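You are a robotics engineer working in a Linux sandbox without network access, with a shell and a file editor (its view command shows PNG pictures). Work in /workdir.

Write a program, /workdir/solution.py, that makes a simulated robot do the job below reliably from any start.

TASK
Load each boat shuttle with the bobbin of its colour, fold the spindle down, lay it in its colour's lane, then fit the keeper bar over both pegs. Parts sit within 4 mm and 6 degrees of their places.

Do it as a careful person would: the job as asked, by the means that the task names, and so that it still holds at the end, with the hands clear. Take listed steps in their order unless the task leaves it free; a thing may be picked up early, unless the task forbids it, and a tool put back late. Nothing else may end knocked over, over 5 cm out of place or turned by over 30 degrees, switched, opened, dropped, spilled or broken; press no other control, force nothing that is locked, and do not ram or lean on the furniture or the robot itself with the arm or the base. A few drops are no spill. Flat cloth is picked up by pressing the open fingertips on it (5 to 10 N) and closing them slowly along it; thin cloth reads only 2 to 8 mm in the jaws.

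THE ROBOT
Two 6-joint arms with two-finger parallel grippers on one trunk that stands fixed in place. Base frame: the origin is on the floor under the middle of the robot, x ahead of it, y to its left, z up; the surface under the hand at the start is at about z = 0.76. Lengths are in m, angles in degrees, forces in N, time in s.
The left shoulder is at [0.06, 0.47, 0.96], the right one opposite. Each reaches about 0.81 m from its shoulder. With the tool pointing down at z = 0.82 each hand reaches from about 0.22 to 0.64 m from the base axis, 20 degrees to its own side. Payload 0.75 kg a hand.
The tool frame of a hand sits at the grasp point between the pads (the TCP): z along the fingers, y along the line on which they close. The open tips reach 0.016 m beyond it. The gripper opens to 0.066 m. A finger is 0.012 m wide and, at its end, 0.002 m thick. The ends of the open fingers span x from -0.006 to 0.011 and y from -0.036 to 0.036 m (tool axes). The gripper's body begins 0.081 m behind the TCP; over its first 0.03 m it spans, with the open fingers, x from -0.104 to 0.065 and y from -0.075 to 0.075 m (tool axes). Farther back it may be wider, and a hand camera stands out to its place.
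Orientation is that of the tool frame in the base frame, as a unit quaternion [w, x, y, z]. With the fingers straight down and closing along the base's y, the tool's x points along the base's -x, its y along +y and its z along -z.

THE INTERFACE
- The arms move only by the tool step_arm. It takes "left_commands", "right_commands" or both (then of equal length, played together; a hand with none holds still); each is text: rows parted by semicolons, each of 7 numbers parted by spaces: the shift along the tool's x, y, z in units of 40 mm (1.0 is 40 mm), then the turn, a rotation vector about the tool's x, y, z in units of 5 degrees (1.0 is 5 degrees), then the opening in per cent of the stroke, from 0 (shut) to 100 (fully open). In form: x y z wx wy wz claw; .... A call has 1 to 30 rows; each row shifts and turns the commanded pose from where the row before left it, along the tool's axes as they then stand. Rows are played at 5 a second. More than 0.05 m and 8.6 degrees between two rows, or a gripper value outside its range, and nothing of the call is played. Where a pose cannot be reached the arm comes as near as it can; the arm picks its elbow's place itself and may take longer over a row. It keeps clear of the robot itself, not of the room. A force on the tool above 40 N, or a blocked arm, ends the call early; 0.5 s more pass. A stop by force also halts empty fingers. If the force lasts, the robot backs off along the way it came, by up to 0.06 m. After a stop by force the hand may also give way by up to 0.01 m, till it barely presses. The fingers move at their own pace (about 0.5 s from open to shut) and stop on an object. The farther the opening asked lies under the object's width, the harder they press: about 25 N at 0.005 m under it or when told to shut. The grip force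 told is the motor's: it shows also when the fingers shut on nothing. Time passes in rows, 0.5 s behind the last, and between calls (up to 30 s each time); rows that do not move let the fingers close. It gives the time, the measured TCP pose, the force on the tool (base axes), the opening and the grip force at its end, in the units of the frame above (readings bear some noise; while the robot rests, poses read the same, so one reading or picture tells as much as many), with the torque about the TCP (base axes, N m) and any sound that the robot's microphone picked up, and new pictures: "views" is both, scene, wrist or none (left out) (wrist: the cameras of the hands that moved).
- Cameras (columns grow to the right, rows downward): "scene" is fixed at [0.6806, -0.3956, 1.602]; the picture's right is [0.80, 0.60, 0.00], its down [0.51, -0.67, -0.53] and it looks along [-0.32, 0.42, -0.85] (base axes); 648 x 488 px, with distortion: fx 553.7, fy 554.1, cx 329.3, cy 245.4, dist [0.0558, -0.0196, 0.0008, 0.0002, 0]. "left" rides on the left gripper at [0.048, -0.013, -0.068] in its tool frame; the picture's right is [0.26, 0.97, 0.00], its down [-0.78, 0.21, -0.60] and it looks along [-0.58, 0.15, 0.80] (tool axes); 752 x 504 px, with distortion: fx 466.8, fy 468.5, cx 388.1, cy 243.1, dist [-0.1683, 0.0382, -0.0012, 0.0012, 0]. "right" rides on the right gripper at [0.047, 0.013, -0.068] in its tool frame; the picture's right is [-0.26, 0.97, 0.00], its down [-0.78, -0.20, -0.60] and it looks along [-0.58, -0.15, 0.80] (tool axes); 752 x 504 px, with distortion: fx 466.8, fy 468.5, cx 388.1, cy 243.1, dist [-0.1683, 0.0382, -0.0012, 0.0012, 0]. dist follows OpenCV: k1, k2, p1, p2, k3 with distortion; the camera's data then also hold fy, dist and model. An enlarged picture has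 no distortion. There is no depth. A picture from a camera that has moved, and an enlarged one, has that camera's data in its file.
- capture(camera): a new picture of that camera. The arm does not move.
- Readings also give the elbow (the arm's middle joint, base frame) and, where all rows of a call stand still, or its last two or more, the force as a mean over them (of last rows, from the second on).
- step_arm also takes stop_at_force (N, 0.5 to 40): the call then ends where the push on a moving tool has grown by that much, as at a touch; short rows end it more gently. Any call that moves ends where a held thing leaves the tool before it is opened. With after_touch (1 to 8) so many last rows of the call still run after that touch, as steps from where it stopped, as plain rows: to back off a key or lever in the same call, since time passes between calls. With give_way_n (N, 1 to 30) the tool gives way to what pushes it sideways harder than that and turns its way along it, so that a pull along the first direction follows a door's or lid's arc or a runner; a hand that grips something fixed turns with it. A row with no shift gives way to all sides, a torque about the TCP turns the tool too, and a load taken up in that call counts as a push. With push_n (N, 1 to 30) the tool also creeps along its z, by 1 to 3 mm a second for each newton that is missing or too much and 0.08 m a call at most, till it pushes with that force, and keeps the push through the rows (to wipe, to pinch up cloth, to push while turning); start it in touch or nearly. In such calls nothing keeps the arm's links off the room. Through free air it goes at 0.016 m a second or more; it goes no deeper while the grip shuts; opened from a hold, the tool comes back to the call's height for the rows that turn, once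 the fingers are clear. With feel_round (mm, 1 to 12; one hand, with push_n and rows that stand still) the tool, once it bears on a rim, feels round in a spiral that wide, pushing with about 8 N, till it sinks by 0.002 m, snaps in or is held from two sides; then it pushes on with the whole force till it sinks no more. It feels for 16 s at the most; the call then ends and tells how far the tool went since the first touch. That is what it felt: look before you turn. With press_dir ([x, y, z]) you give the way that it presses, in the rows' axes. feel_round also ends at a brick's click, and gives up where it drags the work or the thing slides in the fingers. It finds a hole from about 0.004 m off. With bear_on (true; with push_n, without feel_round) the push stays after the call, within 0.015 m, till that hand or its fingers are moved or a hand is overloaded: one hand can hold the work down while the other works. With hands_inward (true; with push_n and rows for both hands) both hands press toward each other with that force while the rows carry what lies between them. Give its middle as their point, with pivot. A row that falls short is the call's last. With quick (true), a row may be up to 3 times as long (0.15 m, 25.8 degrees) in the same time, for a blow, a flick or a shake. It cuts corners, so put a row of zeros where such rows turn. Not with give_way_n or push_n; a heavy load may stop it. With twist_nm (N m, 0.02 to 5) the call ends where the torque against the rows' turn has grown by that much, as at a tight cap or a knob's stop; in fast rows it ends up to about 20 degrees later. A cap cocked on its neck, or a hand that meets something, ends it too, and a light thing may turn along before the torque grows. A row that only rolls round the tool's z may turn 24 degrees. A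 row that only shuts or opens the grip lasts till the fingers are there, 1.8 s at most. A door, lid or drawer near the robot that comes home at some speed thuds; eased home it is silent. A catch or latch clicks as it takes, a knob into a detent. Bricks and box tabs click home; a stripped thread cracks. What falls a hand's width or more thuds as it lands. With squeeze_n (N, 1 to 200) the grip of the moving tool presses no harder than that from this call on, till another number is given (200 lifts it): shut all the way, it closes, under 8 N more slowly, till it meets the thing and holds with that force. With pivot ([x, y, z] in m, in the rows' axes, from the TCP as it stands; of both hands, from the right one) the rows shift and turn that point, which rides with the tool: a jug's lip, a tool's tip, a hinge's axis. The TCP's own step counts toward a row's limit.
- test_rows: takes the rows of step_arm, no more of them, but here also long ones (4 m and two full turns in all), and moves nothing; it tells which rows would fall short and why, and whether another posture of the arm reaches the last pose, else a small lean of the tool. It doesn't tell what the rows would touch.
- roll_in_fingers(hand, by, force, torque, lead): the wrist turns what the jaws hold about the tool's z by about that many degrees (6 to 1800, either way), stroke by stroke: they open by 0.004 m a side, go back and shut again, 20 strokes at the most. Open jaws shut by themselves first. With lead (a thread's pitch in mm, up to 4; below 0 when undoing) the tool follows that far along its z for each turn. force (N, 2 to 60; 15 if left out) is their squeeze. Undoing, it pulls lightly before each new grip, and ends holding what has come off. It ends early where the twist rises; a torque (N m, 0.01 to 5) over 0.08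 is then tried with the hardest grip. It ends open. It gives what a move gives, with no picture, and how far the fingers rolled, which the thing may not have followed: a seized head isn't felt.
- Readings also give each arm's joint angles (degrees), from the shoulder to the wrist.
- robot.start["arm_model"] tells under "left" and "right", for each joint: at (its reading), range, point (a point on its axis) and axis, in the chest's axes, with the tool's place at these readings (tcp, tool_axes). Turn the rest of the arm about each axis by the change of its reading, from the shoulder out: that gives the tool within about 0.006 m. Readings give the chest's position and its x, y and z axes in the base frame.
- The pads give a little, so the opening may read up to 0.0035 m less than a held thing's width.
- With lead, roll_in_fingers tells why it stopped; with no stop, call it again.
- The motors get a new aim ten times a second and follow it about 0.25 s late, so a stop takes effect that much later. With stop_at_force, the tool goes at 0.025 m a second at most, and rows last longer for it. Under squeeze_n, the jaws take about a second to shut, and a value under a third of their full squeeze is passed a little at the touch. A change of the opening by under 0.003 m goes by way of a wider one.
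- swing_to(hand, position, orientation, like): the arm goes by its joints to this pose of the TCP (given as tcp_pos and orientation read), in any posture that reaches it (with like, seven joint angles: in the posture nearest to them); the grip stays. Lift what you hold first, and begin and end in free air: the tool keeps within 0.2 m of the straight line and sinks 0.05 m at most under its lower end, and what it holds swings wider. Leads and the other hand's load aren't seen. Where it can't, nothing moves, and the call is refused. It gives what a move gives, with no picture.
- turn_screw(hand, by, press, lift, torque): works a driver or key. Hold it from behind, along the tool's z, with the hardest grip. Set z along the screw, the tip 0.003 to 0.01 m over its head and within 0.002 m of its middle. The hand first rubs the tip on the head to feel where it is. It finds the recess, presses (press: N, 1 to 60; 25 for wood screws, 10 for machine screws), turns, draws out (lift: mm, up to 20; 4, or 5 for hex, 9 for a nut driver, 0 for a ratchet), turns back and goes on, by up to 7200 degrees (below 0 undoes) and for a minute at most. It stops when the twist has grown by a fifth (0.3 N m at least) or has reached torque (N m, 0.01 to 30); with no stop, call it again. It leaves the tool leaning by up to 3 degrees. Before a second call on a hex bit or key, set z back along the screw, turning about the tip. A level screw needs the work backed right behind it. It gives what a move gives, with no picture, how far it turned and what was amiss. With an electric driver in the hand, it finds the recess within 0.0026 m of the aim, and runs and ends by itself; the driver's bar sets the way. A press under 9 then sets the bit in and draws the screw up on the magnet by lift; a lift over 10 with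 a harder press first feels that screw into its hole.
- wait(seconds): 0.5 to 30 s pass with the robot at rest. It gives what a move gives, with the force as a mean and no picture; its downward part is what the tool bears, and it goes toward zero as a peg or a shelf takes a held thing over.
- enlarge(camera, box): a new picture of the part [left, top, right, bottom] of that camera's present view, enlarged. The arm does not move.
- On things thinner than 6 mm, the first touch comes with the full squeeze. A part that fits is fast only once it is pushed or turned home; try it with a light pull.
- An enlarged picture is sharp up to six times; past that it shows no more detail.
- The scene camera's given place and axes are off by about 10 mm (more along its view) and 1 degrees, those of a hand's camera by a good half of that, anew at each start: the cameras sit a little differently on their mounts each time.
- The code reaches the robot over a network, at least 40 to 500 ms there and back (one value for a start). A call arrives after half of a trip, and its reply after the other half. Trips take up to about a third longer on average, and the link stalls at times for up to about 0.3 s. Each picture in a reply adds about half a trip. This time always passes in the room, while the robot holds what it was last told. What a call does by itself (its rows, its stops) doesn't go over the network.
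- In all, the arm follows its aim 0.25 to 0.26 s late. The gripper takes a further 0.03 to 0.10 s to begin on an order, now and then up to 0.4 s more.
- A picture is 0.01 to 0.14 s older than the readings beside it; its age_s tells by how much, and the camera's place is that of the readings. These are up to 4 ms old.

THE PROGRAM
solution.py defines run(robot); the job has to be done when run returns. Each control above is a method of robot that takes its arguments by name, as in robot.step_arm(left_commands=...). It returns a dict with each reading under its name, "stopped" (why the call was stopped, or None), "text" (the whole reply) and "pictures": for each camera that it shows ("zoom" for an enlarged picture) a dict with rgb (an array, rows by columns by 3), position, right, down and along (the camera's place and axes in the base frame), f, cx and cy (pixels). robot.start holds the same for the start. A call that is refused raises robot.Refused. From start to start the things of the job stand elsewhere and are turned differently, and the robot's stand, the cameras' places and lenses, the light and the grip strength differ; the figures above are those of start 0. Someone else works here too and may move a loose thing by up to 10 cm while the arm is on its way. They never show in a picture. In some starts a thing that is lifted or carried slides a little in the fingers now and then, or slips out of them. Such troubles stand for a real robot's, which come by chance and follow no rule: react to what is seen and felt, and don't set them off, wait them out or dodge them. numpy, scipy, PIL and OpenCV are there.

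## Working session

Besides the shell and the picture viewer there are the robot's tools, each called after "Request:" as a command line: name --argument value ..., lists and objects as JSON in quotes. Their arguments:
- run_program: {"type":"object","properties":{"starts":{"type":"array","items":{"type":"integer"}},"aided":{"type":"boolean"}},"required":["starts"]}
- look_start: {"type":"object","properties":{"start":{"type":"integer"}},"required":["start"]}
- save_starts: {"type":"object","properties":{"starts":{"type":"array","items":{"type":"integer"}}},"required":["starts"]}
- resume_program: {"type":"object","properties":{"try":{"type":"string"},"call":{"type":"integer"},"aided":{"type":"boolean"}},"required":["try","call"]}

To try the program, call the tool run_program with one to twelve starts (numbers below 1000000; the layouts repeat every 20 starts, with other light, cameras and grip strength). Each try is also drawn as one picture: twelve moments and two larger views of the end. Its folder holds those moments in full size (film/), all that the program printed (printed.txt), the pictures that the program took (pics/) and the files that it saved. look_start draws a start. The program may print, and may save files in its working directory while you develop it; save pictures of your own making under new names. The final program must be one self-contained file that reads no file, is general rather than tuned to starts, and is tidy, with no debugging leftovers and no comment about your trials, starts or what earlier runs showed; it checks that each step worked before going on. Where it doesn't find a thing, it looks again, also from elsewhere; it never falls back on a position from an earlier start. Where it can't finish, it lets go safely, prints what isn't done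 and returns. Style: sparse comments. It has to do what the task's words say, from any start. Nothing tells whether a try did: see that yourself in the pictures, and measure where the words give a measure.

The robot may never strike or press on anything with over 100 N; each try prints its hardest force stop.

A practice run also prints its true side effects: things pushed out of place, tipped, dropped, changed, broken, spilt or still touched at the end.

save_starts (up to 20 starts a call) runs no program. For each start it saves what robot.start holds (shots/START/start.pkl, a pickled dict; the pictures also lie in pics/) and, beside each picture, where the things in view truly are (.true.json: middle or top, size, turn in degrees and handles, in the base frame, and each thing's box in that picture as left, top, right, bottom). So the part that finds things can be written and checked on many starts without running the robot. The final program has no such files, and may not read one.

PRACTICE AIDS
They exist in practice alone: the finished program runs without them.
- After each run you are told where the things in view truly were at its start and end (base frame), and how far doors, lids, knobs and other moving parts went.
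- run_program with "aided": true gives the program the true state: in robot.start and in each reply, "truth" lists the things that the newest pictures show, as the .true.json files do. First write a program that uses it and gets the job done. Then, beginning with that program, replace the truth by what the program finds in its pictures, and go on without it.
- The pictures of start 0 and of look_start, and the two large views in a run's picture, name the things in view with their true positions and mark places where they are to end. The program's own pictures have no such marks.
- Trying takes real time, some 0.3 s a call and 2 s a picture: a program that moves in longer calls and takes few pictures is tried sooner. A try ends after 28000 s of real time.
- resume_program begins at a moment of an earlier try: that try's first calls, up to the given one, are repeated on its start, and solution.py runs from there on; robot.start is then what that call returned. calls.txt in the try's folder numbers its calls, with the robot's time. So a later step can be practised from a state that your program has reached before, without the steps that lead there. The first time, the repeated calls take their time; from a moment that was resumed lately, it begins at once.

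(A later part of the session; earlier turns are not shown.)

Request:
run_program --starts '[98,105,107,108,109,110,111,112]' --aided true

```text
start 98: the program ran to its end; ended at 537 s after 319 calls; force stops 0; side effects: none; picture: runs/023_start98/film.png
truly, at the start (base frame, m): shuttle rack middle [0.399, 0.17, 0.789], turned -97.0 degrees; purple boat shuttle middle [0.413, 0.405, 0.773], turned -177.0 degrees; purple weft bobbin middle [0.471, -0.019, 0.814], turned -98.0 degrees; yellow boat shuttle middle [0.457, 0.473, 0.773], turned -3.0 degrees; yellow weft bobbin middle [0.352, -0.002, 0.814], turned -98.0 degrees; teal boat shuttle middle [0.382, 0.335, 0.773], turned 178.0 degrees; teal weft bobbin middle [0.412, -0.01, 0.814], turned -98.0 degrees; keeper bar middle [0.412, -0.115, 0.767], turned -25.0 degrees; peg board middle [0.412, -0.01, 0.778], turned -98.0 degrees; teal shuttle spindle middle [0.434, 0.333, 0.805], turned to 90.0 degrees (shut 0.0, open 90.0); purple shuttle spindle middle [0.465, 0.408, 0.805], turned to 90.0 degrees (shut 0.0, open 90.0); yarn scale tare button middle [0.594, 0.255, 0.781], slid to -0.0 (shut 0.0, open 0.002); yellow shuttle spindle middle [0.405, 0.476, 0.805], turned to 90.0 degrees (shut 0.0, open 90.0); yarn scale middle [0.68, 0.31, 0.771], turned -90.0 degrees
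truly, at the end (base frame, m): shuttle rack middle [0.399, 0.17, 0.789], turned -97.0 degrees; purple boat shuttle middle [0.404, 0.226, 0.783], turned 173.0 degrees; purple weft bobbin middle [0.402, 0.226, 0.785], turned -97.0 degrees; yellow boat shuttle middle [0.4, 0.17, 0.783], turned -6.0 degrees; yellow weft bobbin middle [0.402, 0.17, 0.785], turned 84.0 degrees; teal boat shuttle middle [0.391, 0.115, 0.783], turned 173.0 degrees; teal weft bobbin middle [0.379, 0.116, 0.798], turned 157.0 degrees; keeper bar middle [0.412, -0.115, 0.767], turned -25.0 degrees; purple shuttle spindle middle [0.426, 0.223, 0.786], turned to -0.0 degrees (shut 0.0, open 90.0); yellow shuttle spindle middle [0.377, 0.173, 0.786], turned to -0.0 degrees (shut 0.0, open 90.0); taut yarn hank middle [0.626, -0.5, 0.813], turned -90.0 degrees; teal shuttle spindle middle [0.414, 0.112, 0.791], turned to 10.7 degrees (shut 0.0, open 90.0)
truly, parts that move: teal shuttle spindle turns from 0 (shut) to 90 (open) degrees: 90 at the start, -0 to 90 on the way, 10.7 at the end; purple shuttle spindle turns from 0 (shut) to 90 (open) degrees: 90 at the start, -0 to 90 on the way, -0 at the end; yarn scale tare button slides from 0 (shut) to 2 (open) mm: -0 at the start, -0 to -0 on the way, -0 at the end; yellow shuttle spindle turns from 0 (shut) to 90 (open) degrees: 90 at the start, -0 to 90 on the way, -0 at the end
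Setback: the teal shuttle slipped out of the fingers
Setback: the right hand finds no grasp on the teal bobbin
Setback: the left hand finds no grasp on the teal bobbin
Setback: the left hand finds no grasp on the teal bobbin
Setback: the left hand finds no grasp on the teal bobbin
Setback: the left hand finds no grasp on the teal bobbin
Not done: load the teal shuttle; fit the keeper bar

start 105: the program ran to its end; ended at 748 s after 383 calls; force stops 0; side effects: none; picture: runs/023_start105/film.png
truly, at the start (base frame, m): shuttle rack middle [0.358, 0.115, 0.789], turned -90.0 degrees; purple boat shuttle middle [0.343, 0.351, 0.773], turned 177.0 degrees; purple weft bobbin middle [0.422, -0.047, 0.814], turned -74.0 degrees; yellow boat shuttle middle [0.386, 0.427, 0.773], turned 3.0 degrees; yellow weft bobbin middle [0.306, -0.079, 0.814], turned -74.0 degrees; teal boat shuttle middle [0.35, 0.273, 0.773], turned -173.0 degrees; teal weft bobbin middle [0.364, -0.063, 0.814], turned -74.0 degrees; keeper bar middle [0.352, -0.212, 0.767], turned 143.0 degrees; teal shuttle spindle middle [0.402, 0.28, 0.805], turned to 90.0 degrees (shut 0.0, open 90.0); purple shuttle spindle middle [0.395, 0.348, 0.805], turned to 90.0 degrees (shut 0.0, open 90.0); yarn scale tare button middle [0.544, 0.205, 0.781], slid to -0.0 (shut 0.0, open 0.002); yellow shuttle spindle middle [0.335, 0.424, 0.805], turned to 90.0 degrees (shut 0.0, open 90.0); peg board middle [0.364, -0.063, 0.778], turned -74.0 degrees; yarn scale middle [0.63, 0.26, 0.771], turned -90.0 degrees
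truly, at the end (base frame, m): shuttle rack middle [0.358, 0.115, 0.789], turned -90.0 degrees; purple boat shuttle middle [0.359, 0.171, 0.783], turned 180.0 degrees; purple weft bobbin middle [0.357, 0.171, 0.785], turned -90.0 degrees; yellow boat shuttle middle [0.359, 0.115, 0.783], turned 0.0 degrees; yellow weft bobbin middle [0.361, 0.116, 0.785], turned -90.0 degrees; teal boat shuttle middle [0.359, 0.058, 0.783], turned -180.0 degrees; teal weft bobbin middle [0.357, 0.058, 0.785], turned -90.0 degrees; keeper bar middle [0.358, 0.115, 0.806], turned -90.0 degrees; taut yarn hank middle [0.576, -0.55, 0.813], turned -90.0 degrees; purple shuttle spindle middle [0.381, 0.171, 0.786], turned to -0.0 degrees (shut 0.0, open 90.0); yellow shuttle spindle middle [0.336, 0.115, 0.786], turned to -0.0 degrees (shut 0.0, open 90.0)
truly, parts that move: teal shuttle spindle turns from 0 (shut) to 90 (open) degrees: 90 at the start, -0 to 90 on the way, -0 at the end; purple shuttle spindle turns from 0 (shut) to 90 (open) degrees: 90 at the start, -0 to 90 on the way, -0 at the end; yarn scale tare button slides from 0 (shut) to 2 (open) mm: -0 at the start, -0 to -0 on the way, -0 at the end; yellow shuttle spindle turns from 0 (shut) to 90 (open) degrees: 90 at the start, -0 to 90 on the way, -0 at the end
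Setback: the yellow shuttle slipped out of the fingers
Setback: the yellow shuttle lies overturned
Setback: the left hand finds no grasp on the yellow shuttle
All three shuttles are loaded and laid, and the bar is fitted.

start 107: the program ran to its end; ended at 501 s after 314 calls; force stops 0; side effects: none; picture: runs/023_start107/film.png
truly, at the start (base frame, m): shuttle rack middle [0.403, 0.133, 0.789], turned -91.0 degrees; purple boat shuttle middle [0.408, 0.346, 0.773], turned 180.0 degrees; purple weft bobbin middle [0.444, -0.06, 0.814], turned -89.0 degrees; yellow boat shuttle middle [0.365, 0.418, 0.773], turned 8.0 degrees; yellow weft bobbin middle [0.324, -0.062, 0.814], turned -89.0 degrees; teal boat shuttle middle [0.397, 0.287, 0.773], turned 176.0 degrees; teal weft bobbin middle [0.384, -0.061, 0.814], turned -89.0 degrees; keeper bar middle [0.457, -0.216, 0.768], turned -152.0 degrees; peg board middle [0.384, -0.061, 0.778], turned -89.0 degrees; teal shuttle spindle middle [0.449, 0.283, 0.805], turned to 90.0 degrees (shut 0.0, open 90.0); purple shuttle spindle middle [0.46, 0.346, 0.805], turned to 90.0 degrees (shut 0.0, open 90.0); yellow shuttle spindle middle [0.313, 0.411, 0.805], turned to 90.0 degrees (shut 0.0, open 90.0); yarn scale tare button middle [0.591, 0.213, 0.781], slid to -0.0 (shut 0.0, open 0.002)
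truly, at the end (base frame, m): shuttle rack middle [0.402, 0.133, 0.789], turned -91.0 degrees; purple boat shuttle middle [0.402, 0.188, 0.783], turned 179.0 degrees; purple weft bobbin middle [0.4, 0.188, 0.785], turned 90.0 degrees; yellow boat shuttle middle [0.404, 0.133, 0.783], turned -1.0 degrees; yellow weft bobbin middle [0.406, 0.133, 0.785], turned -95.0 degrees; teal boat shuttle middle [0.401, 0.077, 0.783], turned 179.0 degrees; teal weft bobbin middle [0.399, 0.077, 0.785], turned 90.0 degrees; keeper bar middle [0.402, 0.134, 0.806], turned 89.0 degrees; purple shuttle spindle middle [0.425, 0.188, 0.786], turned to -0.0 degrees (shut 0.0, open 90.0); taut yarn hank middle [0.626, -0.55, 0.813], turned -90.0 degrees; yellow shuttle spindle middle [0.381, 0.134, 0.786], turned to -0.0 degrees (shut 0.0, open 90.0)
truly, parts that move: teal shuttle spindle turns from 0 (shut) to 90 (open) degrees: 90 at the start, -0 to 90 on the way, -0 at the end; purple shuttle spindle turns from 0 (shut) to 90 (open) degrees: 90 at the start, -0 to 90 on the way, -0 at the end; yellow shuttle spindle turns from 0 (shut) to 90 (open) degrees: 90 at the start, -0 to 90 on the way, -0 at the end; yarn scale tare button slides from 0 (shut) to 2 (open) mm: -0 at the start, -0 to -0 on the way, -0 at the end
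Setback: the bar slipped out of the fingers
All three shuttles are loaded and laid, and the bar is fitted.

start 108: the program ran to its end; ended at 923 s after 429 calls; force stops 0; side effects: none; picture: runs/023_start108/film.png
truly, at the start (base frame, m): shuttle rack middle [0.408, 0.101, 0.789], turned -93.0 degrees; purple boat shuttle middle [0.406, 0.368, 0.773], turned 174.0 degrees; purple weft bobbin middle [0.458, -0.079, 0.814], turned -95.0 degrees; yellow boat shuttle middle [0.407, 0.434, 0.773], turned 179.0 degrees; yellow weft bobbin middle [0.338, -0.068, 0.814], turned -95.0 degrees; teal boat shuttle middle [0.417, 0.279, 0.773], turned -169.0 degrees; teal weft bobbin middle [0.398, -0.074, 0.814], turned -95.0 degrees; keeper bar middle [0.384, -0.209, 0.767], turned -27.0 degrees; teal shuttle spindle middle [0.468, 0.289, 0.805], turned to 90.0 degrees (shut 0.0, open 90.0); peg board middle [0.398, -0.074, 0.778], turned -95.0 degrees; purple shuttle spindle middle [0.458, 0.363, 0.805], turned to 90.0 degrees (shut 0.0, open 90.0); yarn scale tare button middle [0.594, 0.205, 0.781], slid to -0.0 (shut 0.0, open 0.002); yellow shuttle spindle middle [0.459, 0.433, 0.805], turned to 90.0 degrees (shut 0.0, open 90.0)
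truly, at the end (base frame, m): shuttle rack middle [0.408, 0.101, 0.789], turned -93.0 degrees; purple boat shuttle middle [0.411, 0.156, 0.783], turned 178.0 degrees; purple weft bobbin middle [0.409, 0.156, 0.785], turned -92.0 degrees; yellow boat shuttle middle [0.408, 0.1, 0.783], turned 178.0 degrees; yellow weft bobbin middle [0.406, 0.1, 0.785], turned -92.0 degrees; teal boat shuttle middle [0.406, 0.044, 0.783], turned 178.0 degrees; teal weft bobbin middle [0.403, 0.044, 0.785], turned -92.0 degrees; keeper bar middle [0.409, 0.101, 0.806], turned -93.0 degrees; taut yarn hank middle [0.626, -0.55, 0.813], turned -90.0 degrees; purple shuttle spindle middle [0.434, 0.155, 0.786], turned to -0.0 degrees (shut 0.0, open 90.0)
truly, parts that move: teal shuttle spindle turns from 0 (shut) to 90 (open) degrees: 90 at the start, -0 to 90 on the way, -0 at the end; purple shuttle spindle turns from 0 (shut) to 90 (open) degrees: 90 at the start, -0 to 90 on the way, -0 at the end; yarn scale tare button slides from 0 (shut) to 2 (open) mm: -0 at the start, -0 to -0 on the way, -0 at the end; yellow shuttle spindle turns from 0 (shut) to 90 (open) degrees: 90 at the start, -0 to 90 on the way, -0 at the end
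Setback: the teal shuttle slipped out of the fingers
Setback: the teal shuttle lies overturned
All three shuttles are loaded and laid, and the bar is fitted.

start 109: the program ran to its end; ended at 582 s after 345 calls; force stops 0; side effects: none; picture: runs/023_start109/film.png
truly, at the start (base frame, m): shuttle rack middle [0.411, 0.104, 0.789], turned -90.0 degrees; purple boat shuttle middle [0.404, 0.346, 0.773], turned -175.0 degrees; purple weft bobbin middle [0.482, -0.052, 0.814], turned -75.0 degrees; yellow boat shuttle middle [0.406, 0.421, 0.773], turned 178.0 degrees; yellow weft bobbin middle [0.366, -0.082, 0.814], turned -75.0 degrees; teal boat shuttle middle [0.396, 0.271, 0.773], turned -170.0 degrees; teal weft bobbin middle [0.424, -0.067, 0.814], turned -75.0 degrees; keeper bar middle [0.385, -0.23, 0.767], turned -23.0 degrees; teal shuttle spindle middle [0.447, 0.28, 0.805], turned to 90.0 degrees (shut 0.0, open 90.0); purple shuttle spindle middle [0.455, 0.35, 0.805], turned to 90.0 degrees (shut 0.0, open 90.0); yellow shuttle spindle middle [0.458, 0.419, 0.805], turned to 90.0 degrees (shut 0.0, open 90.0); yarn scale tare button middle [0.594, 0.205, 0.781], slid to -0.0 (shut 0.0, open 0.002); peg board middle [0.424, -0.067, 0.778], turned -75.0 degrees; yarn scale middle [0.68, 0.26, 0.771], turned -90.0 degrees
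truly, at the end (base frame, m): shuttle rack middle [0.411, 0.104, 0.789], turned -90.0 degrees; purple boat shuttle middle [0.41, 0.16, 0.783], turned 180.0 degrees; purple weft bobbin middle [0.408, 0.16, 0.785], turned -140.0 degrees; yellow boat shuttle middle [0.41, 0.104, 0.783], turned 180.0 degrees; yellow weft bobbin middle [0.407, 0.104, 0.785], turned -90.0 degrees; teal boat shuttle middle [0.41, 0.047, 0.783], turned 180.0 degrees; teal weft bobbin middle [0.409, 0.047, 0.785], turned -90.0 degrees; keeper bar middle [0.41, 0.105, 0.806], turned 90.0 degrees; purple shuttle spindle middle [0.433, 0.16, 0.786], turned to -0.0 degrees (shut 0.0, open 90.0)
truly, parts that move: teal shuttle spindle turns from 0 (shut) to 90 (open) degrees: 90 at the start, -0 to 90 on the way, -0 at the end; purple shuttle spindle turns from 0 (shut) to 90 (open) degrees: 90 at the start, -0 to 90 on the way, -0 at the end; yellow shuttle spindle turns from 0 (shut) to 90 (open) degrees: 90 at the start, -0 to 90 on the way, -0 at the end; yarn scale tare button slides from 0 (shut) to 2 (open) mm: -0 at the start, -0 to -0 on the way, -0 at the end
Setback: the yellow shuttle slipped out of the fingers
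Setback: the bar does not slide over the pegs
Setback: the bar does not slide over the pegs
All three shuttles are loaded and laid, and the bar is fitted.

start 110: the program ran to its end; ended at 1068 s after 441 calls; force stops 0; side effects: none; picture: runs/023_start110/film.png
truly, at the start (base frame, m): shuttle rack middle [0.453, 0.175, 0.789], turned -87.0 degrees; purple boat shuttle middle [0.47, 0.398, 0.773], turned -175.0 degrees; purple weft bobbin middle [0.484, -0.005, 0.814], turned -95.0 degrees; yellow boat shuttle middle [0.483, 0.479, 0.773], turned 6.0 degrees; yellow weft bobbin middle [0.364, 0.005, 0.814], turned -95.0 degrees; teal boat shuttle middle [0.458, 0.33, 0.773], turned 180.0 degrees; teal weft bobbin middle [0.424, 0.0, 0.814], turned -95.0 degrees; keeper bar middle [0.448, -0.16, 0.767], turned 28.0 degrees; peg board middle [0.424, 0.0, 0.778], turned -95.0 degrees; teal shuttle spindle middle [0.51, 0.33, 0.805], turned to 90.0 degrees (shut 0.0, open 90.0); yellow shuttle spindle middle [0.431, 0.474, 0.805], turned to 90.0 degrees (shut 0.0, open 90.0); purple shuttle spindle middle [0.522, 0.402, 0.805], turned to 90.0 degrees (shut 0.0, open 90.0); yarn scale tare button middle [0.644, 0.255, 0.781], slid to -0.0 (shut 0.0, open 0.002)
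truly, at the end (base frame, m): shuttle rack middle [0.453, 0.174, 0.789], turned -87.0 degrees; purple boat shuttle middle [0.45, 0.23, 0.783], turned -177.0 degrees; purple weft bobbin middle [0.448, 0.229, 0.785], turned -87.0 degrees; yellow boat shuttle middle [0.502, 0.295, 0.797], turned 42.0 degrees; yellow weft bobbin middle [0.51, 0.297, 0.795], turned -58.0 degrees; teal boat shuttle middle [0.455, 0.118, 0.783], turned -177.0 degrees; teal weft bobbin middle [0.453, 0.118, 0.785], turned -87.0 degrees; keeper bar middle [0.448, -0.16, 0.767], turned 28.0 degrees; yellow shuttle spindle middle [0.488, 0.278, 0.804], turned to 0.0 degrees (shut 0.0, open 90.0); purple shuttle spindle middle [0.473, 0.231, 0.786], turned to -0.0 degrees (shut 0.0, open 90.0)
truly, parts that move: teal shuttle spindle turns from 0 (shut) to 90 (open) degrees: 90 at the start, -0 to 90 on the way, -0 at the end; yellow shuttle spindle turns from 0 (shut) to 90 (open) degrees: 90 at the start, -0 to 90 on the way, 0 at the end; purple shuttle spindle turns from 0 (shut) to 90 (open) degrees: 90 at the start, -0 to 90 on the way, -0 at the end; yarn scale tare button slides from 0 (shut) to 2 (open) mm: -0 at the start, -0 to -0 on the way, -0 at the end
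Setback: the left arm stopped: stopped in row 1 (left hand): the held thing left the tool; the commanded pose is now the measured one
Setback: the yellow shuttle slipped out of the fingers
Setback: the fingers missed the yellow shuttle
Setback: the left hand finds no grasp on the yellow shuttle
Setback: the left hand finds no grasp on the yellow shuttle
Setback: the left hand finds no grasp on the yellow shuttle
Setback: the right hand finds no grasp on the yellow bobbin
Setback: the right hand finds no grasp on the yellow bobbin
Setback: the right hand finds no grasp on the yellow bobbin
Setback: the right hand finds no grasp on the yellow bobbin
Setback: cannot find the yellow bobbin
Not done: load the yellow shuttle; fit the keeper bar

start 111: the program ran to its end; ended at 549 s after 293 calls; force stops 0; side effects: none; picture: runs/023_start111/film.png
truly, at the start (base frame, m): shuttle rack middle [0.393, 0.165, 0.789], turned -89.0 degrees; purple boat shuttle middle [0.388, 0.401, 0.773], turned 176.0 degrees; purple weft bobbin middle [0.49, -0.01, 0.814], turned -87.0 degrees; yellow boat shuttle middle [0.456, 0.477, 0.773], turned 177.0 degrees; yellow weft bobbin middle [0.371, -0.017, 0.814], turned -87.0 degrees; teal boat shuttle middle [0.421, 0.323, 0.773], turned 178.0 degrees; teal weft bobbin middle [0.431, -0.013, 0.814], turned -87.0 degrees; keeper bar middle [0.31, -0.092, 0.767], turned -95.0 degrees; teal shuttle spindle middle [0.473, 0.321, 0.805], turned to 90.0 degrees (shut 0.0, open 90.0); purple shuttle spindle middle [0.44, 0.397, 0.805], turned to 90.0 degrees (shut 0.0, open 90.0); peg board middle [0.431, -0.013, 0.778], turned -87.0 degrees; yarn scale tare button middle [0.594, 0.255, 0.781], slid to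 -0.0 (shut 0.0, open 0.002); yellow shuttle spindle middle [0.508, 0.474, 0.805], turned to 90.0 degrees (shut 0.0, open 90.0); yarn scale middle [0.68, 0.31, 0.771], turned -90.0 degrees
truly, at the end (base frame, m): shuttle rack middle [0.393, 0.164, 0.789], turned -89.0 degrees; purple boat shuttle middle [0.391, 0.22, 0.783], turned -179.0 degrees; purple weft bobbin middle [0.389, 0.22, 0.785], turned -89.0 degrees; yellow boat shuttle middle [0.391, 0.165, 0.783], turned -179.0 degrees; yellow weft bobbin middle [0.389, 0.165, 0.785], turned -89.0 degrees; teal boat shuttle middle [0.393, 0.109, 0.783], turned -179.0 degrees; teal weft bobbin middle [0.391, 0.109, 0.785], turned -89.0 degrees; keeper bar middle [0.392, 0.165, 0.806], turned -89.0 degrees; purple shuttle spindle middle [0.414, 0.22, 0.786], turned to -0.0 degrees (shut 0.0, open 90.0); yellow shuttle spindle middle [0.414, 0.166, 0.786], turned to -0.0 degrees (shut 0.0, open 90.0); taut yarn hank middle [0.626, -0.5, 0.813], turned -90.0 degrees
truly, parts that move: teal shuttle spindle turns from 0 (shut) to 90 (open) degrees: 90 at the start, -0 to 90 on the way, -0 at the end; purple shuttle spindle turns from 0 (shut) to 90 (open) degrees: 90 at the start, -0 to 90 on the way, -0 at the end; yarn scale tare button slides from 0 (shut) to 2 (open) mm: -0 at the start, -0 to -0 on the way, -0 at the end; yellow shuttle spindle turns from 0 (shut) to 90 (open) degrees: 90 at the start, -0 to 90 on the way, -0 at the end
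Setback: the yellow shuttle slipped out of the fingers
All three shuttles are loaded and laid, and the bar is fitted.

start 112: the program ran to its end; ended at 573 s after 322 calls; force stops 0; side effects: none; picture: runs/023_start112/film.png
truly, at the start (base frame, m): shuttle rack middle [0.353, 0.126, 0.789], turned -89.0 degrees; purple boat shuttle middle [0.35, 0.344, 0.773], turned 176.0 degrees; purple weft bobbin middle [0.384, -0.05, 0.814], turned -82.0 degrees; yellow boat shuttle middle [0.353, 0.419, 0.773], turned -178.0 degrees; yellow weft bobbin middle [0.265, -0.066, 0.814], turned -82.0 degrees; teal boat shuttle middle [0.351, 0.276, 0.773], turned 178.0 degrees; teal weft bobbin middle [0.325, -0.058, 0.814], turned -82.0 degrees; keeper bar middle [0.388, -0.221, 0.767], turned 118.0 degrees; peg board middle [0.325, -0.058, 0.778], turned -82.0 degrees; teal shuttle spindle middle [0.403, 0.274, 0.805], turned to 90.0 degrees (shut 0.0, open 90.0); purple shuttle spindle middle [0.401, 0.34, 0.805], turned to 90.0 degrees (shut 0.0, open 90.0); yarn scale tare button middle [0.544, 0.205, 0.781], slid to -0.0 (shut 0.0, open 0.002); yellow shuttle spindle middle [0.405, 0.421, 0.805], turned to 90.0 degrees (shut 0.0, open 90.0); yarn scale middle [0.63, 0.26, 0.771], turned -90.0 degrees
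truly, at the end (base frame, m): shuttle rack middle [0.353, 0.126, 0.789], turned -89.0 degrees; purple boat shuttle middle [0.354, 0.182, 0.783], turned 2.0 degrees; purple weft bobbin middle [0.355, 0.182, 0.785], turned 92.0 degrees; yellow boat shuttle middle [0.354, 0.126, 0.783], turned 1.0 degrees; yellow weft bobbin middle [0.356, 0.126, 0.785], turned 91.0 degrees; teal boat shuttle middle [0.353, 0.069, 0.783], turned -179.0 degrees; teal weft bobbin middle [0.349, 0.068, 0.785], turned -89.0 degrees; keeper bar middle [0.354, 0.125, 0.806], turned -89.0 degrees; purple shuttle spindle middle [0.331, 0.181, 0.786], turned to -0.0 degrees (shut 0.0, open 90.0); taut yarn hank middle [0.576, -0.55, 0.813], turned -90.0 degrees; yellow shuttle spindle middle [0.332, 0.125, 0.786], turned to -0.0 degrees (shut 0.0, open 90.0)
truly, parts that move: teal shuttle spindle turns from 0 (shut) to 90 (open) degrees: 90 at the start, -0 to 90 on the way, -0 at the end; purple shuttle spindle turns from 0 (shut) to 90 (open) degrees: 90 at the start, -0 to 90 on the way, -0 at the end; yarn scale tare button slides from 0 (shut) to 2 (open) mm: -0 at the start, -0 to -0 on the way, -0 at the end; yellow shuttle spindle turns from 0 (shut) to 90 (open) degrees: 90 at the start, -0 to 90 on the way, -0 at the end
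Setback: the teal shuttle slipped out of the fingers
Setback: the left hand finds no grasp on the teal shuttle
All three shuttles are loaded and laid, and the bar is fitted.
```

```bash
cd /workdir; awk '/LET GO/{f=1} f' runs/023_start98/log.txt | grep -v -E 'stage|settle' | cut -c1-200 | head -50
```

```text
171   270 LET GO Shuttle [0.43 0.26 0.89]
174   274   pic scene ra[201/238 x1 0.5mm 0.1d] hid:tesh
175   276   pic left ra[35/46 x4 44.3mm 0.3d] hid:tesh
175   276 SETBACK lay the teal shuttle slipped out of the fingers
175   276 recover
178   283   pic scene ra[322/397 x6 0.9mm 0.1d] yesh[125/126 x7 1.1mm 0.1d] tesh[114/127 x0NEW 0.7mm 0.7d] push[125/126 x5 1.0mm 0.1d] yebo[36/37 x2 0.2mm 0.2d] pubo[40/43 x1 0.3mm 0.1d] ba[121/125 x1
178   283 lay teal shuttle
179   283   pic scene ra[322/335 x1 0.6mm 0.1d] tesh[113/127 x5 3.2mm 0.8d]
179   283 pick left teal shuttle rack
181   291   pic scene tesh[99/102 x2 2.0mm 0.1d]
182   293   pic left tesh[75/77 x5 1.8mm 0.9d]
184   296   pic left tesh[80/90 x7 0.8mm 0.8d]
187   300   grip (0,) -> 34.9 25.8 tilt 1 q [40. 39. 81.  2. 59. 30.]
189   302   pic left tesh[79/84 x1 0.1mm 1.0d]
191   304   pic scene ra[223/232 x1 0.7mm 0.1d] tesh[45/45 x1 0.8mm 0.6d]
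192   305   pic left ra[61/69 x1 0.3mm 0.1d] tesh[82/84 x1 0.3mm 0.8d]
194   307   pic scene ra[195/207 x1 0.6mm 0.1d] tesh[43/43 x2 1.0mm 0.8d]
195   309   pic left ra[66/73 x5 0.7mm 0.0d] tesh[80/84 x1 0.2mm 0.8d]
201   316   pic scene ra[159/171 x1 0.3mm 0.1d] tesh[42/42 x5 1.5mm 0.9d]
201   316 held [ 1.18 -0.02 -0.1  -0.08 -0.09  0.04]
202   318   grip (45,) -> 45.2 0.1 tilt 1 q [45. 42. 78.  3. 60. 35.]
204   320   pic left ra[96/106 x5 0.5mm 0.1d] tesh[77/77 x0 0.1mm 0.8d]
205   320   pic scene ra[208/219 x1 0.4mm 0.0d] tesh[88/88 x1 0.7mm 0.5d] MISS:tebo
206   320   pic scene  MISS:tebo
208   326   pic scene  MISS:tebo
209   326   pic scene  MISS:tebo
211   331   pic left  MISS:tebo
213   336   pic scene tebo[72/76 x13!65 11.0mm 12.4d]
213   336 laid [ 1.23  0.04 -0.05  0.02 -0.04  0.  ] 779.5610730987357
213   336 load teal bobbin
214   336   pic scene tesh[99/99 x1 0.2mm 0.2d]
215   336   pic scene tesh[99/99 x0 0.1mm 0.2d] MISS:tesp
217   342   pic left tesh[94/94 x11 0.9mm 1.4d] MISS:tesp
219   350   pic left tesh[82/83 x8 0.6mm 1.2d] MISS:tesp
219   350 gauged 90.18257091100288
220   350   pic scene tesh[100/100 x1 0.2mm 0.3d] tebo[73/76 x1 1.5mm 0.4d]
220   350 pass_over teal bobbin
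220   350 pick right teal bobbin rack
221   356 SETBACK pick the right hand finds no grasp on the teal bobbin
221   356 recover
222   356   pic scene ra[295/320 x7 0.9mm 0.1d] yesh[125/126 x6 1.0mm 0.1d] tesh[100/101 x5 0.8mm 0.5d] push[125/126 x4 0.9mm 0.1d] yebo[36/36 x1 0.3mm 0.2d] tebo[67/76 x3 0.8mm 0.9d] pubo[40/43 x1 0.
222   356 lay purple shuttle
223   356   pic scene ra[305/318 x1 0.4mm 0.1d]
224   356   pic scene push[126/126 x1 0.2mm 0.1d]
224   356 pick left purple shuttle rack
226   362   pic scene push[124/124 x1 0.2mm 0.1d]
227   363   pic left push[75/75 x4 0.7mm 0.1d]
229   366   pic left push[80/93 x1 0.4mm 0.1d]
231   369   grip (0,) -> 35.2 26.0 tilt 0 q [  9.  25. 112.   2.  42.   7.]
233   371   pic left push[78/83 x2 1.3mm 0.9d]
```

```bash
cd /workdir && awk '/LET GO/{f=1} f' runs/023_start110/log.txt | grep -v -E 'stage|settle' | cut -c1-200 | head -70
```

```text
247   405 LET GO Shuttle [0.49 0.26 0.89]
250   410   pic scene ra[109/129 x4 0.4mm 0.2d] hid:yesh
251   411   pic left  hid:ra hid:yesh
251   411 SETBACK lay the yellow shuttle slipped out of the fingers
251   411 recover
254   419   pic scene ra[202/245 x12 0.9mm 0.2d] yesh[79/122 x0NEW 5.5mm 1.5d] tesh[126/126 x4 0.7mm 0.4d] push[103/108 x7 4.2mm 0.9d] tebo[44/52 x1 0.3mm 0.1d] pubo[32/40 x1 0.2mm 0.1d] ba[132/136 x2
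254   419 lay yellow shuttle
255   419   pic scene ra[191/226 x5 0.3mm 0.2d] yesh[62/101 x0NEW 3.4mm 2.4d]
255   419 pick left yellow shuttle rack
257   432   pic scene yesh[67/92 x11 2.4mm 2.5d]
258   438   pic left  hid:yesh
260   443   pic left  MISS:yesh
263   450   grip (0,) -> 25.1 21.4 tilt 5 q [21. 41. 79.  2. 66. 46.]
264   452   grip (48,) -> 48.3 0.1 tilt 5 q [21. 41. 79.  2. 67. 46.]
264   452 SETBACK pick the fingers missed the yellow shuttle
264   452 recover
267   457   pic scene ra[201/243 x0!31 1.4mm 0.3d] tesh[126/126 x1 0.4mm 0.4d] push[111/126 x2 0.6mm 0.7d] tebo[47/55 x2 0.4mm 0.2d] pubo[40/48 x3 0.6mm 0.3d] ba[132/136 x1 0.4mm 0.1d] MISS:yesh MISS:
267   457 lay yellow shuttle
268   457   pic scene ra[201/242 x4 0.7mm 0.2d]
269   457   pic scene yesh[78/109 x2NEW 1.5mm 12.4d]
269   457 pick left yellow shuttle rack
270   457   pic scene ra[197/236 x2 0.4mm 0.2d]
272   469   pic scene ra[200/240 x10 0.9mm 0.2d]
273   472   pic left ra[162/183 x5 1.0mm 0.2d]
275   477   pic scene ra[170/214 x9 0.9mm 0.2d]
276   481   pic left ra[150/205 x1 0.2mm 0.1d]
278   488   pic scene ra[197/244 x8 0.8mm 0.1d]
279   490   pic left ra[148/177 x4 0.5mm 0.2d]
281   494   pic scene  MISS:yebo
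282   497   pic left  MISS:yebo
284   502   pic scene  MISS:yebo
285   505   pic left  MISS:yebo
287   513   pic scene  MISS:yebo
288   516   pic left  MISS:yebo
290   521 OVERTURNED yellow shuttle 1
290   521   pic scene yesh[55/69 x1NEW 5.8mm 7.3d]
291   527   pic left rej:yesh[50/66!77] hid:yesh
291   527 SETBACK pick the left hand finds no grasp on the yellow shuttle
291   527 recover
294   538   pic scene ra[193/216 x6 0.6mm 0.1d] yesh[63/74 x4 1.5mm 0.6d] tesh[126/126 x1 0.4mm 0.6d] push[109/115 x2 0.5mm 0.7d] tebo[46/55 x0 0.1mm 0.1d] pubo[35/44 x0 0.1mm 0.2d] ba[131/136 x0 0.2m
294   538 turn_up yellow shuttle
296   543   pic left  hid:yesh
298   555   pic left  hid:yesh
300   564   pic scene  hid:yesh
301   564   pic scene yesh[69/92 x1NEW 8.4mm 8.4d]
301   564 lay yellow shuttle
302   564   pic scene ra[198/244 x3 0.4mm 0.1d]
302   564 pick left yellow shuttle rack
304   579 OVERTURNED yellow shuttle 1
304   579   pic scene yesh[54/66 x1NEW 6.6mm 7.4d]
305   585   pic left  hid:yesh
305   585 SETBACK pick the left hand finds no grasp on the yellow shuttle
305   585 recover
308   592   pic scene ra[195/216 x6 0.7mm 0.1d] yesh[65/74 x20 5.3mm 0.7d] tesh[126/126 x2 0.5mm 0.5d] push[111/117 x2 0.6mm 0.7d] tebo[46/55 x0 0.2mm 0.1d] pubo[40/48 x0 0.1mm 0.2d] ba[130/136 x0 0.2
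308   592 turn_up yellow shuttle
310   597   pic left  hid:yesh
312   610   pic left  hid:yesh
314   618   pic scene  hid:yesh
315   618   pic scene yesh[70/98 x1NEW 6.6mm 8.4d]
315   618 lay yellow shuttle
316   618   pic scene ra[197/242 x3 0.4mm 0.1d]
316   618 pick left yellow shuttle rack
318   633 OVERTURNED yellow shuttle 1
318   633   pic scene yesh[49/63 x1NEW 8.2mm 7.4d]
319   639   pic left  hid:yesh
319   639 SETBACK pick the left hand finds no grasp on the yellow shuttle
319   639 recover
322   646   pic scene ra[193/216 x7 0.7mm 0.1d] yesh[66/75 x22 5.7mm 1.0d] tesh[126/126 x2 0.5mm 0.5d] push[111/115 x2 0.6mm 0.7d] tebo[46/55 x1 0.2mm 0.1d] pubo[40/48 x0 0.2mm 0.1d] ba[132/136 x0 0.2
322   646 turn_up yellow shuttle
324   651   pic left  hid:yesh
```

```bash
cd /workdir && python3 - <<'E'
import cv2, numpy as np
fs=['runs/023_start98/ov/179_scene.jpg','runs/023_start98/ov/213_scene.jpg','runs/023_start98/ov/220_scene.jpg','runs/023_start110/ov/255_scene.jpg','runs/023_start110/ov/260_left.jpg','runs/023_start110/ov/301_scene.jpg']
ims=[cv2.resize(cv2.imread(f),(620,415)) for f in fs]
cv2.imwrite('v/a.png',np.vstack([np.hstack(ims[:3]),np.hstack(ims[3:])]))
E
```

```text
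(no output)
```

View /workdir/v/a.png

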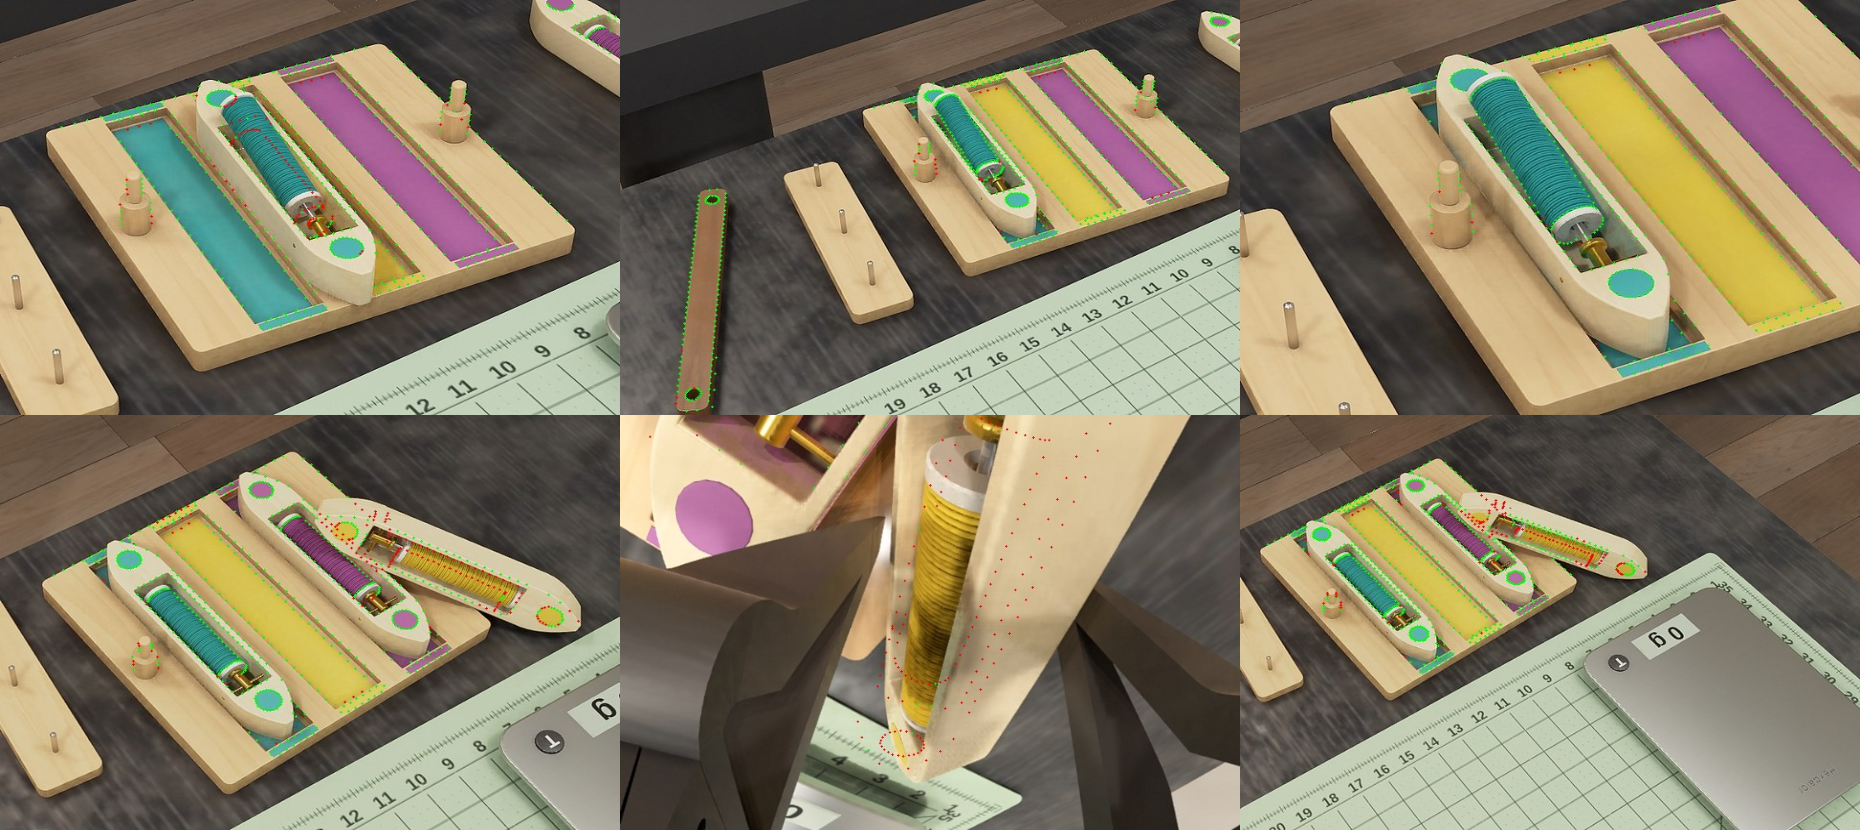

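```bash
cd /workdir && grep -h -E ' fold [0-9]|stroke|folded' runs/021_*/log.txt runs/023_start112/log.txt | cut -c1-150 | awk '$4>89 || /stroke/' | head -40; cat dev/slide.py; cat dev/t17.py; cat dev/t18.py
```

```text
 82   144 fold 93 89.99999999999999 [[0.24 0.21 2.7 ]] [1.6, 0.4, 7.6]
 85   146 folded 90.08429785897948 [ 0.65 -0.24 14.1 ]
123   201 fold 93 89.99999999999999 [[1.05 0.25 3.17]] [1.0, 0.4, 5.8]
126   204 folded 90.09011785093217 [ 0.38 -0.59 15.04]
163   263 fold 93 89.99999999999999 [[1.11 0.44 3.32]] [0.0, 1.3, 8.2]
166   266 folded 90.26301177369584 [ 1.06 -0.22 14.38]
199   309 fold 93.84535925746755 89.99999999999999 [[ 0.26 -0.9   4.57]] [-3.1, 1.6, 10.1]
199   309 stroke from [0.37 0.15 0.81]
200   310 stroked [  2.93 -15.6    1.14] [-4.8, 8.0, 5.8]
202   312 folded 90.19488528931811 [ 0.62  0.15 12.08]
 88   154 fold 93 89.99999999999999 [[ 3.02 -0.47  5.15]] [-1.6, 0.5, 10.3]
 91   157 folded 90.2611456930488 [ 0.19 -0.09 11.83]
129   212 fold 93 89.99999999999999 [[ 1.46 -1.26  5.86]] [-2.9, 1.9, 12.2]
132   214 folded 90.1817843463805 [-0.15 -0.23 14.6 ]
169   270 fold 93 89.99999999999999 [[1.15 0.06 4.03]] [-1.3, 0.7, 13.8]
172   273 folded 90.36531944351557 [ 1.35 -0.24 16.84]
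204   317 fold 93.58002737322876 89.99999999999999 [[ 2.44 -0.73  5.7 ]] [-0.2, 0.2, 8.4]
204   317 stroke from [0.36 0.11 0.81]
205   318 stroked [14.33 -4.41  0.14] [-9.5, 7.0, 6.2]
207   320 folded 90.4170228642069 [ 0.39 -0.17 11.53]
245   380 fold 93.89913332097416 89.99999999999999 [[ 0.79 -1.39  8.34]] [-5.9, 1.9, 20.6]
245   380 stroke from [0.4  0.22 0.81]
246   381 stroked [-16.15  -1.1    1.36] [8.0, -3.8, 0.1]
248   383 folded 90.00813390126335 [ 1.1   0.03 12.  ]
 84   188 fold 93 89.99999999999999 [[ 0.78 -1.1   2.79]] [-0.8, 2.9, 15.4]
125   265 fold 93 89.99999999999999 [[ 3.73 -0.96  3.02]] [0.7, 1.6, 14.9]
128   269 folded 91.12311881225949 [ 1.82  0.54 14.68]
169   350 fold 93 89.99999999999999 [[ 1.88 -0.39  2.93]] [0.7, 2.3, 12.8]
172   354 folded 90.39996589805253 [ 0.84 -0.31 13.54]
 82   152 fold 93 89.99999999999999 [[ 1.61 -0.19  3.18]] [-1.9, 2.1, 10.3]
 85   154 folded 90.1977621106881 [ 1.05 -0.39 17.87]
125   212 fold 93 89.99999999999999 [[-0.06  0.2   3.79]] [0.5, 0.9, 7.8]
128   215 folded 90.40025264598391 [ 0.71  0.09 14.95]
166   270 fold 93 89.99999999999999 [[1.83 0.62 2.47]] [-1.1, 2.1, 9.7]
169   273 folded 89.97432642294234 [ 0.6   0.2  12.95]
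202   315 fold 93.70860694554132 89.99999999999999 [[ 0.22 -0.5   3.94]] [-2.1, 2.7, 6.7]
202   315 stroke from [0.36 0.08 0.81]
203   316 stroked [14.3  -7.9   1.08] [-10.2, 7.3, 6.0]
205   318 folded 90.3325385691592 [ 0.68 -0.1  11.6 ]
266   402 fold 93.95160765090274 89.99999999999999 [[0.96 0.5  4.49]] [1.0, -0.5, 6.7]

# ================= dev only: strokes each bobbin outwards once it is folded
_go = Arm.go; _fold = Job.fold; _T = dict(shuttle=None)
def fold(self, spindle):
    _T['shuttle'] = spindle.parent if spindle.angle < 75 else None; _fold(self, spindle); _T['shuttle'] = None
Job.fold = fold
def go(self, *goals, **k):
    if _T['shuttle'] is not None and not k and len(goals) == 1 and abs(goals[0][2, 3] - self.tool.pose[2, 3] - .06) < 1e-4:
        _go(self, frame(14 * MM * _T['shuttle'].pose[:3, 0] - 2.5 * MM * Z) @ self.tool.pose, pace=5, free=False); note('PUSHED OUT')
    _go(self, *goals, **k)
Arm.go = go
# restudy pictures from a snapshot on (arm state from snapshots is not carried): t17.py RUN n n ...
from lib import *
ims=[]
for a in sys.argv[1:]:
    run,n=a.split(':'); w,pic,cam,wanted,wit=restore(run,int(n)); before={p:p.pose for p in wanted}; t=time.time()
    seen=w.study(pic,cam,wanted,wit)
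    print(a,'%.1fs'%(time.time()-t),*['%s %d %.2f %s %s'%(p.name,seen[p].hits,seen[p].share,seen[p].holed,untwist(inverse(before[p])@p.pose)/np.repeat([MM,DEG],3)) if p in seen else p.name+' no' for p in wanted])
    ims.append(overlay(w,View(pic,cam,w.arm_solids(cam)),arms=False))
mont('/workdir/v/a.png',ims,3,620,415)
# regression over snapshots: t18.py 'run glob' part tag [oldtag]
from lib import *
from multiprocessing import Pool
pat,what,tag,*old=sys.argv[1:]
def one(run):
    S=pickle.load(open(f'/workdir/runs/{run}/snaps.pkl','rb')); out={}; w=None
    for n,s in S.items():
        if w is None: w=restore(run,n)[0]; idx=[i for i,p in enumerate(w.belief.nodes) if what in getattr(p,'name','')]
        if not set(idx)&set(s['wanted']) or len(s['wanted'])>3: continue
        w,pic,cam,wanted,wit=restore(run,n); ps=[p for p in wanted if what in p.name]
        seen=w.study(pic,cam,wanted,wit)
        for p in ps: out[run,n,p.name]=(cam is w.scene_camera,bool(w.holder(p)),*((seen[p].hits,seen[p].share,seen[p].holed) if p in seen else (0,0,False)),p.local)
    return out
runs=sorted(os.path.basename(d) for d in glob.glob('/workdir/runs/'+pat))
with Pool(2) as P: R={k:v for o in P.map(one,runs) for k,v in o.items()}
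pickle.dump(R,open(f'/tmp/reg_{tag}.pkl','wb'))
for T,D in [(tag,R)]+[(o,pickle.load(open(f'/tmp/reg_{o}.pkl','rb'))) for o in old]:
    for sc,held in itertools.product((1,0),(0,1)):
        v=np.array([x[2:5] for x in D.values() if x[:2]==(sc,held)],float).reshape(-1,3)
        if len(v): print(T,'scene' if sc else 'hand','held' if held else 'free',len(v),'seen',(v[:,0]>0).sum(),'hits %.1f share %.3f holed %d'%(v[:,0].mean(),v[v[:,0]>0,1].mean(),v[:,2].sum()))
for o in old:
    D=pickle.load(open(f'/tmp/reg_{o}.pkl','rb'))
    for k in R:
        if k in D and (length(R[k][5][:3,3]-D[k][5][:3,3])>2.5*MM or (R[k][2]>0)!=(D[k][2]>0)): print(k,'scene' if R[k][0] else 'hand','held'*R[k][1],'old %d %.2f %s'%D[k][2:5],'new %d %.2f %s'%R[k][2:5],untwist(inverse(D[k][5])@R[k][5])/np.repeat([MM,DEG],3))
```

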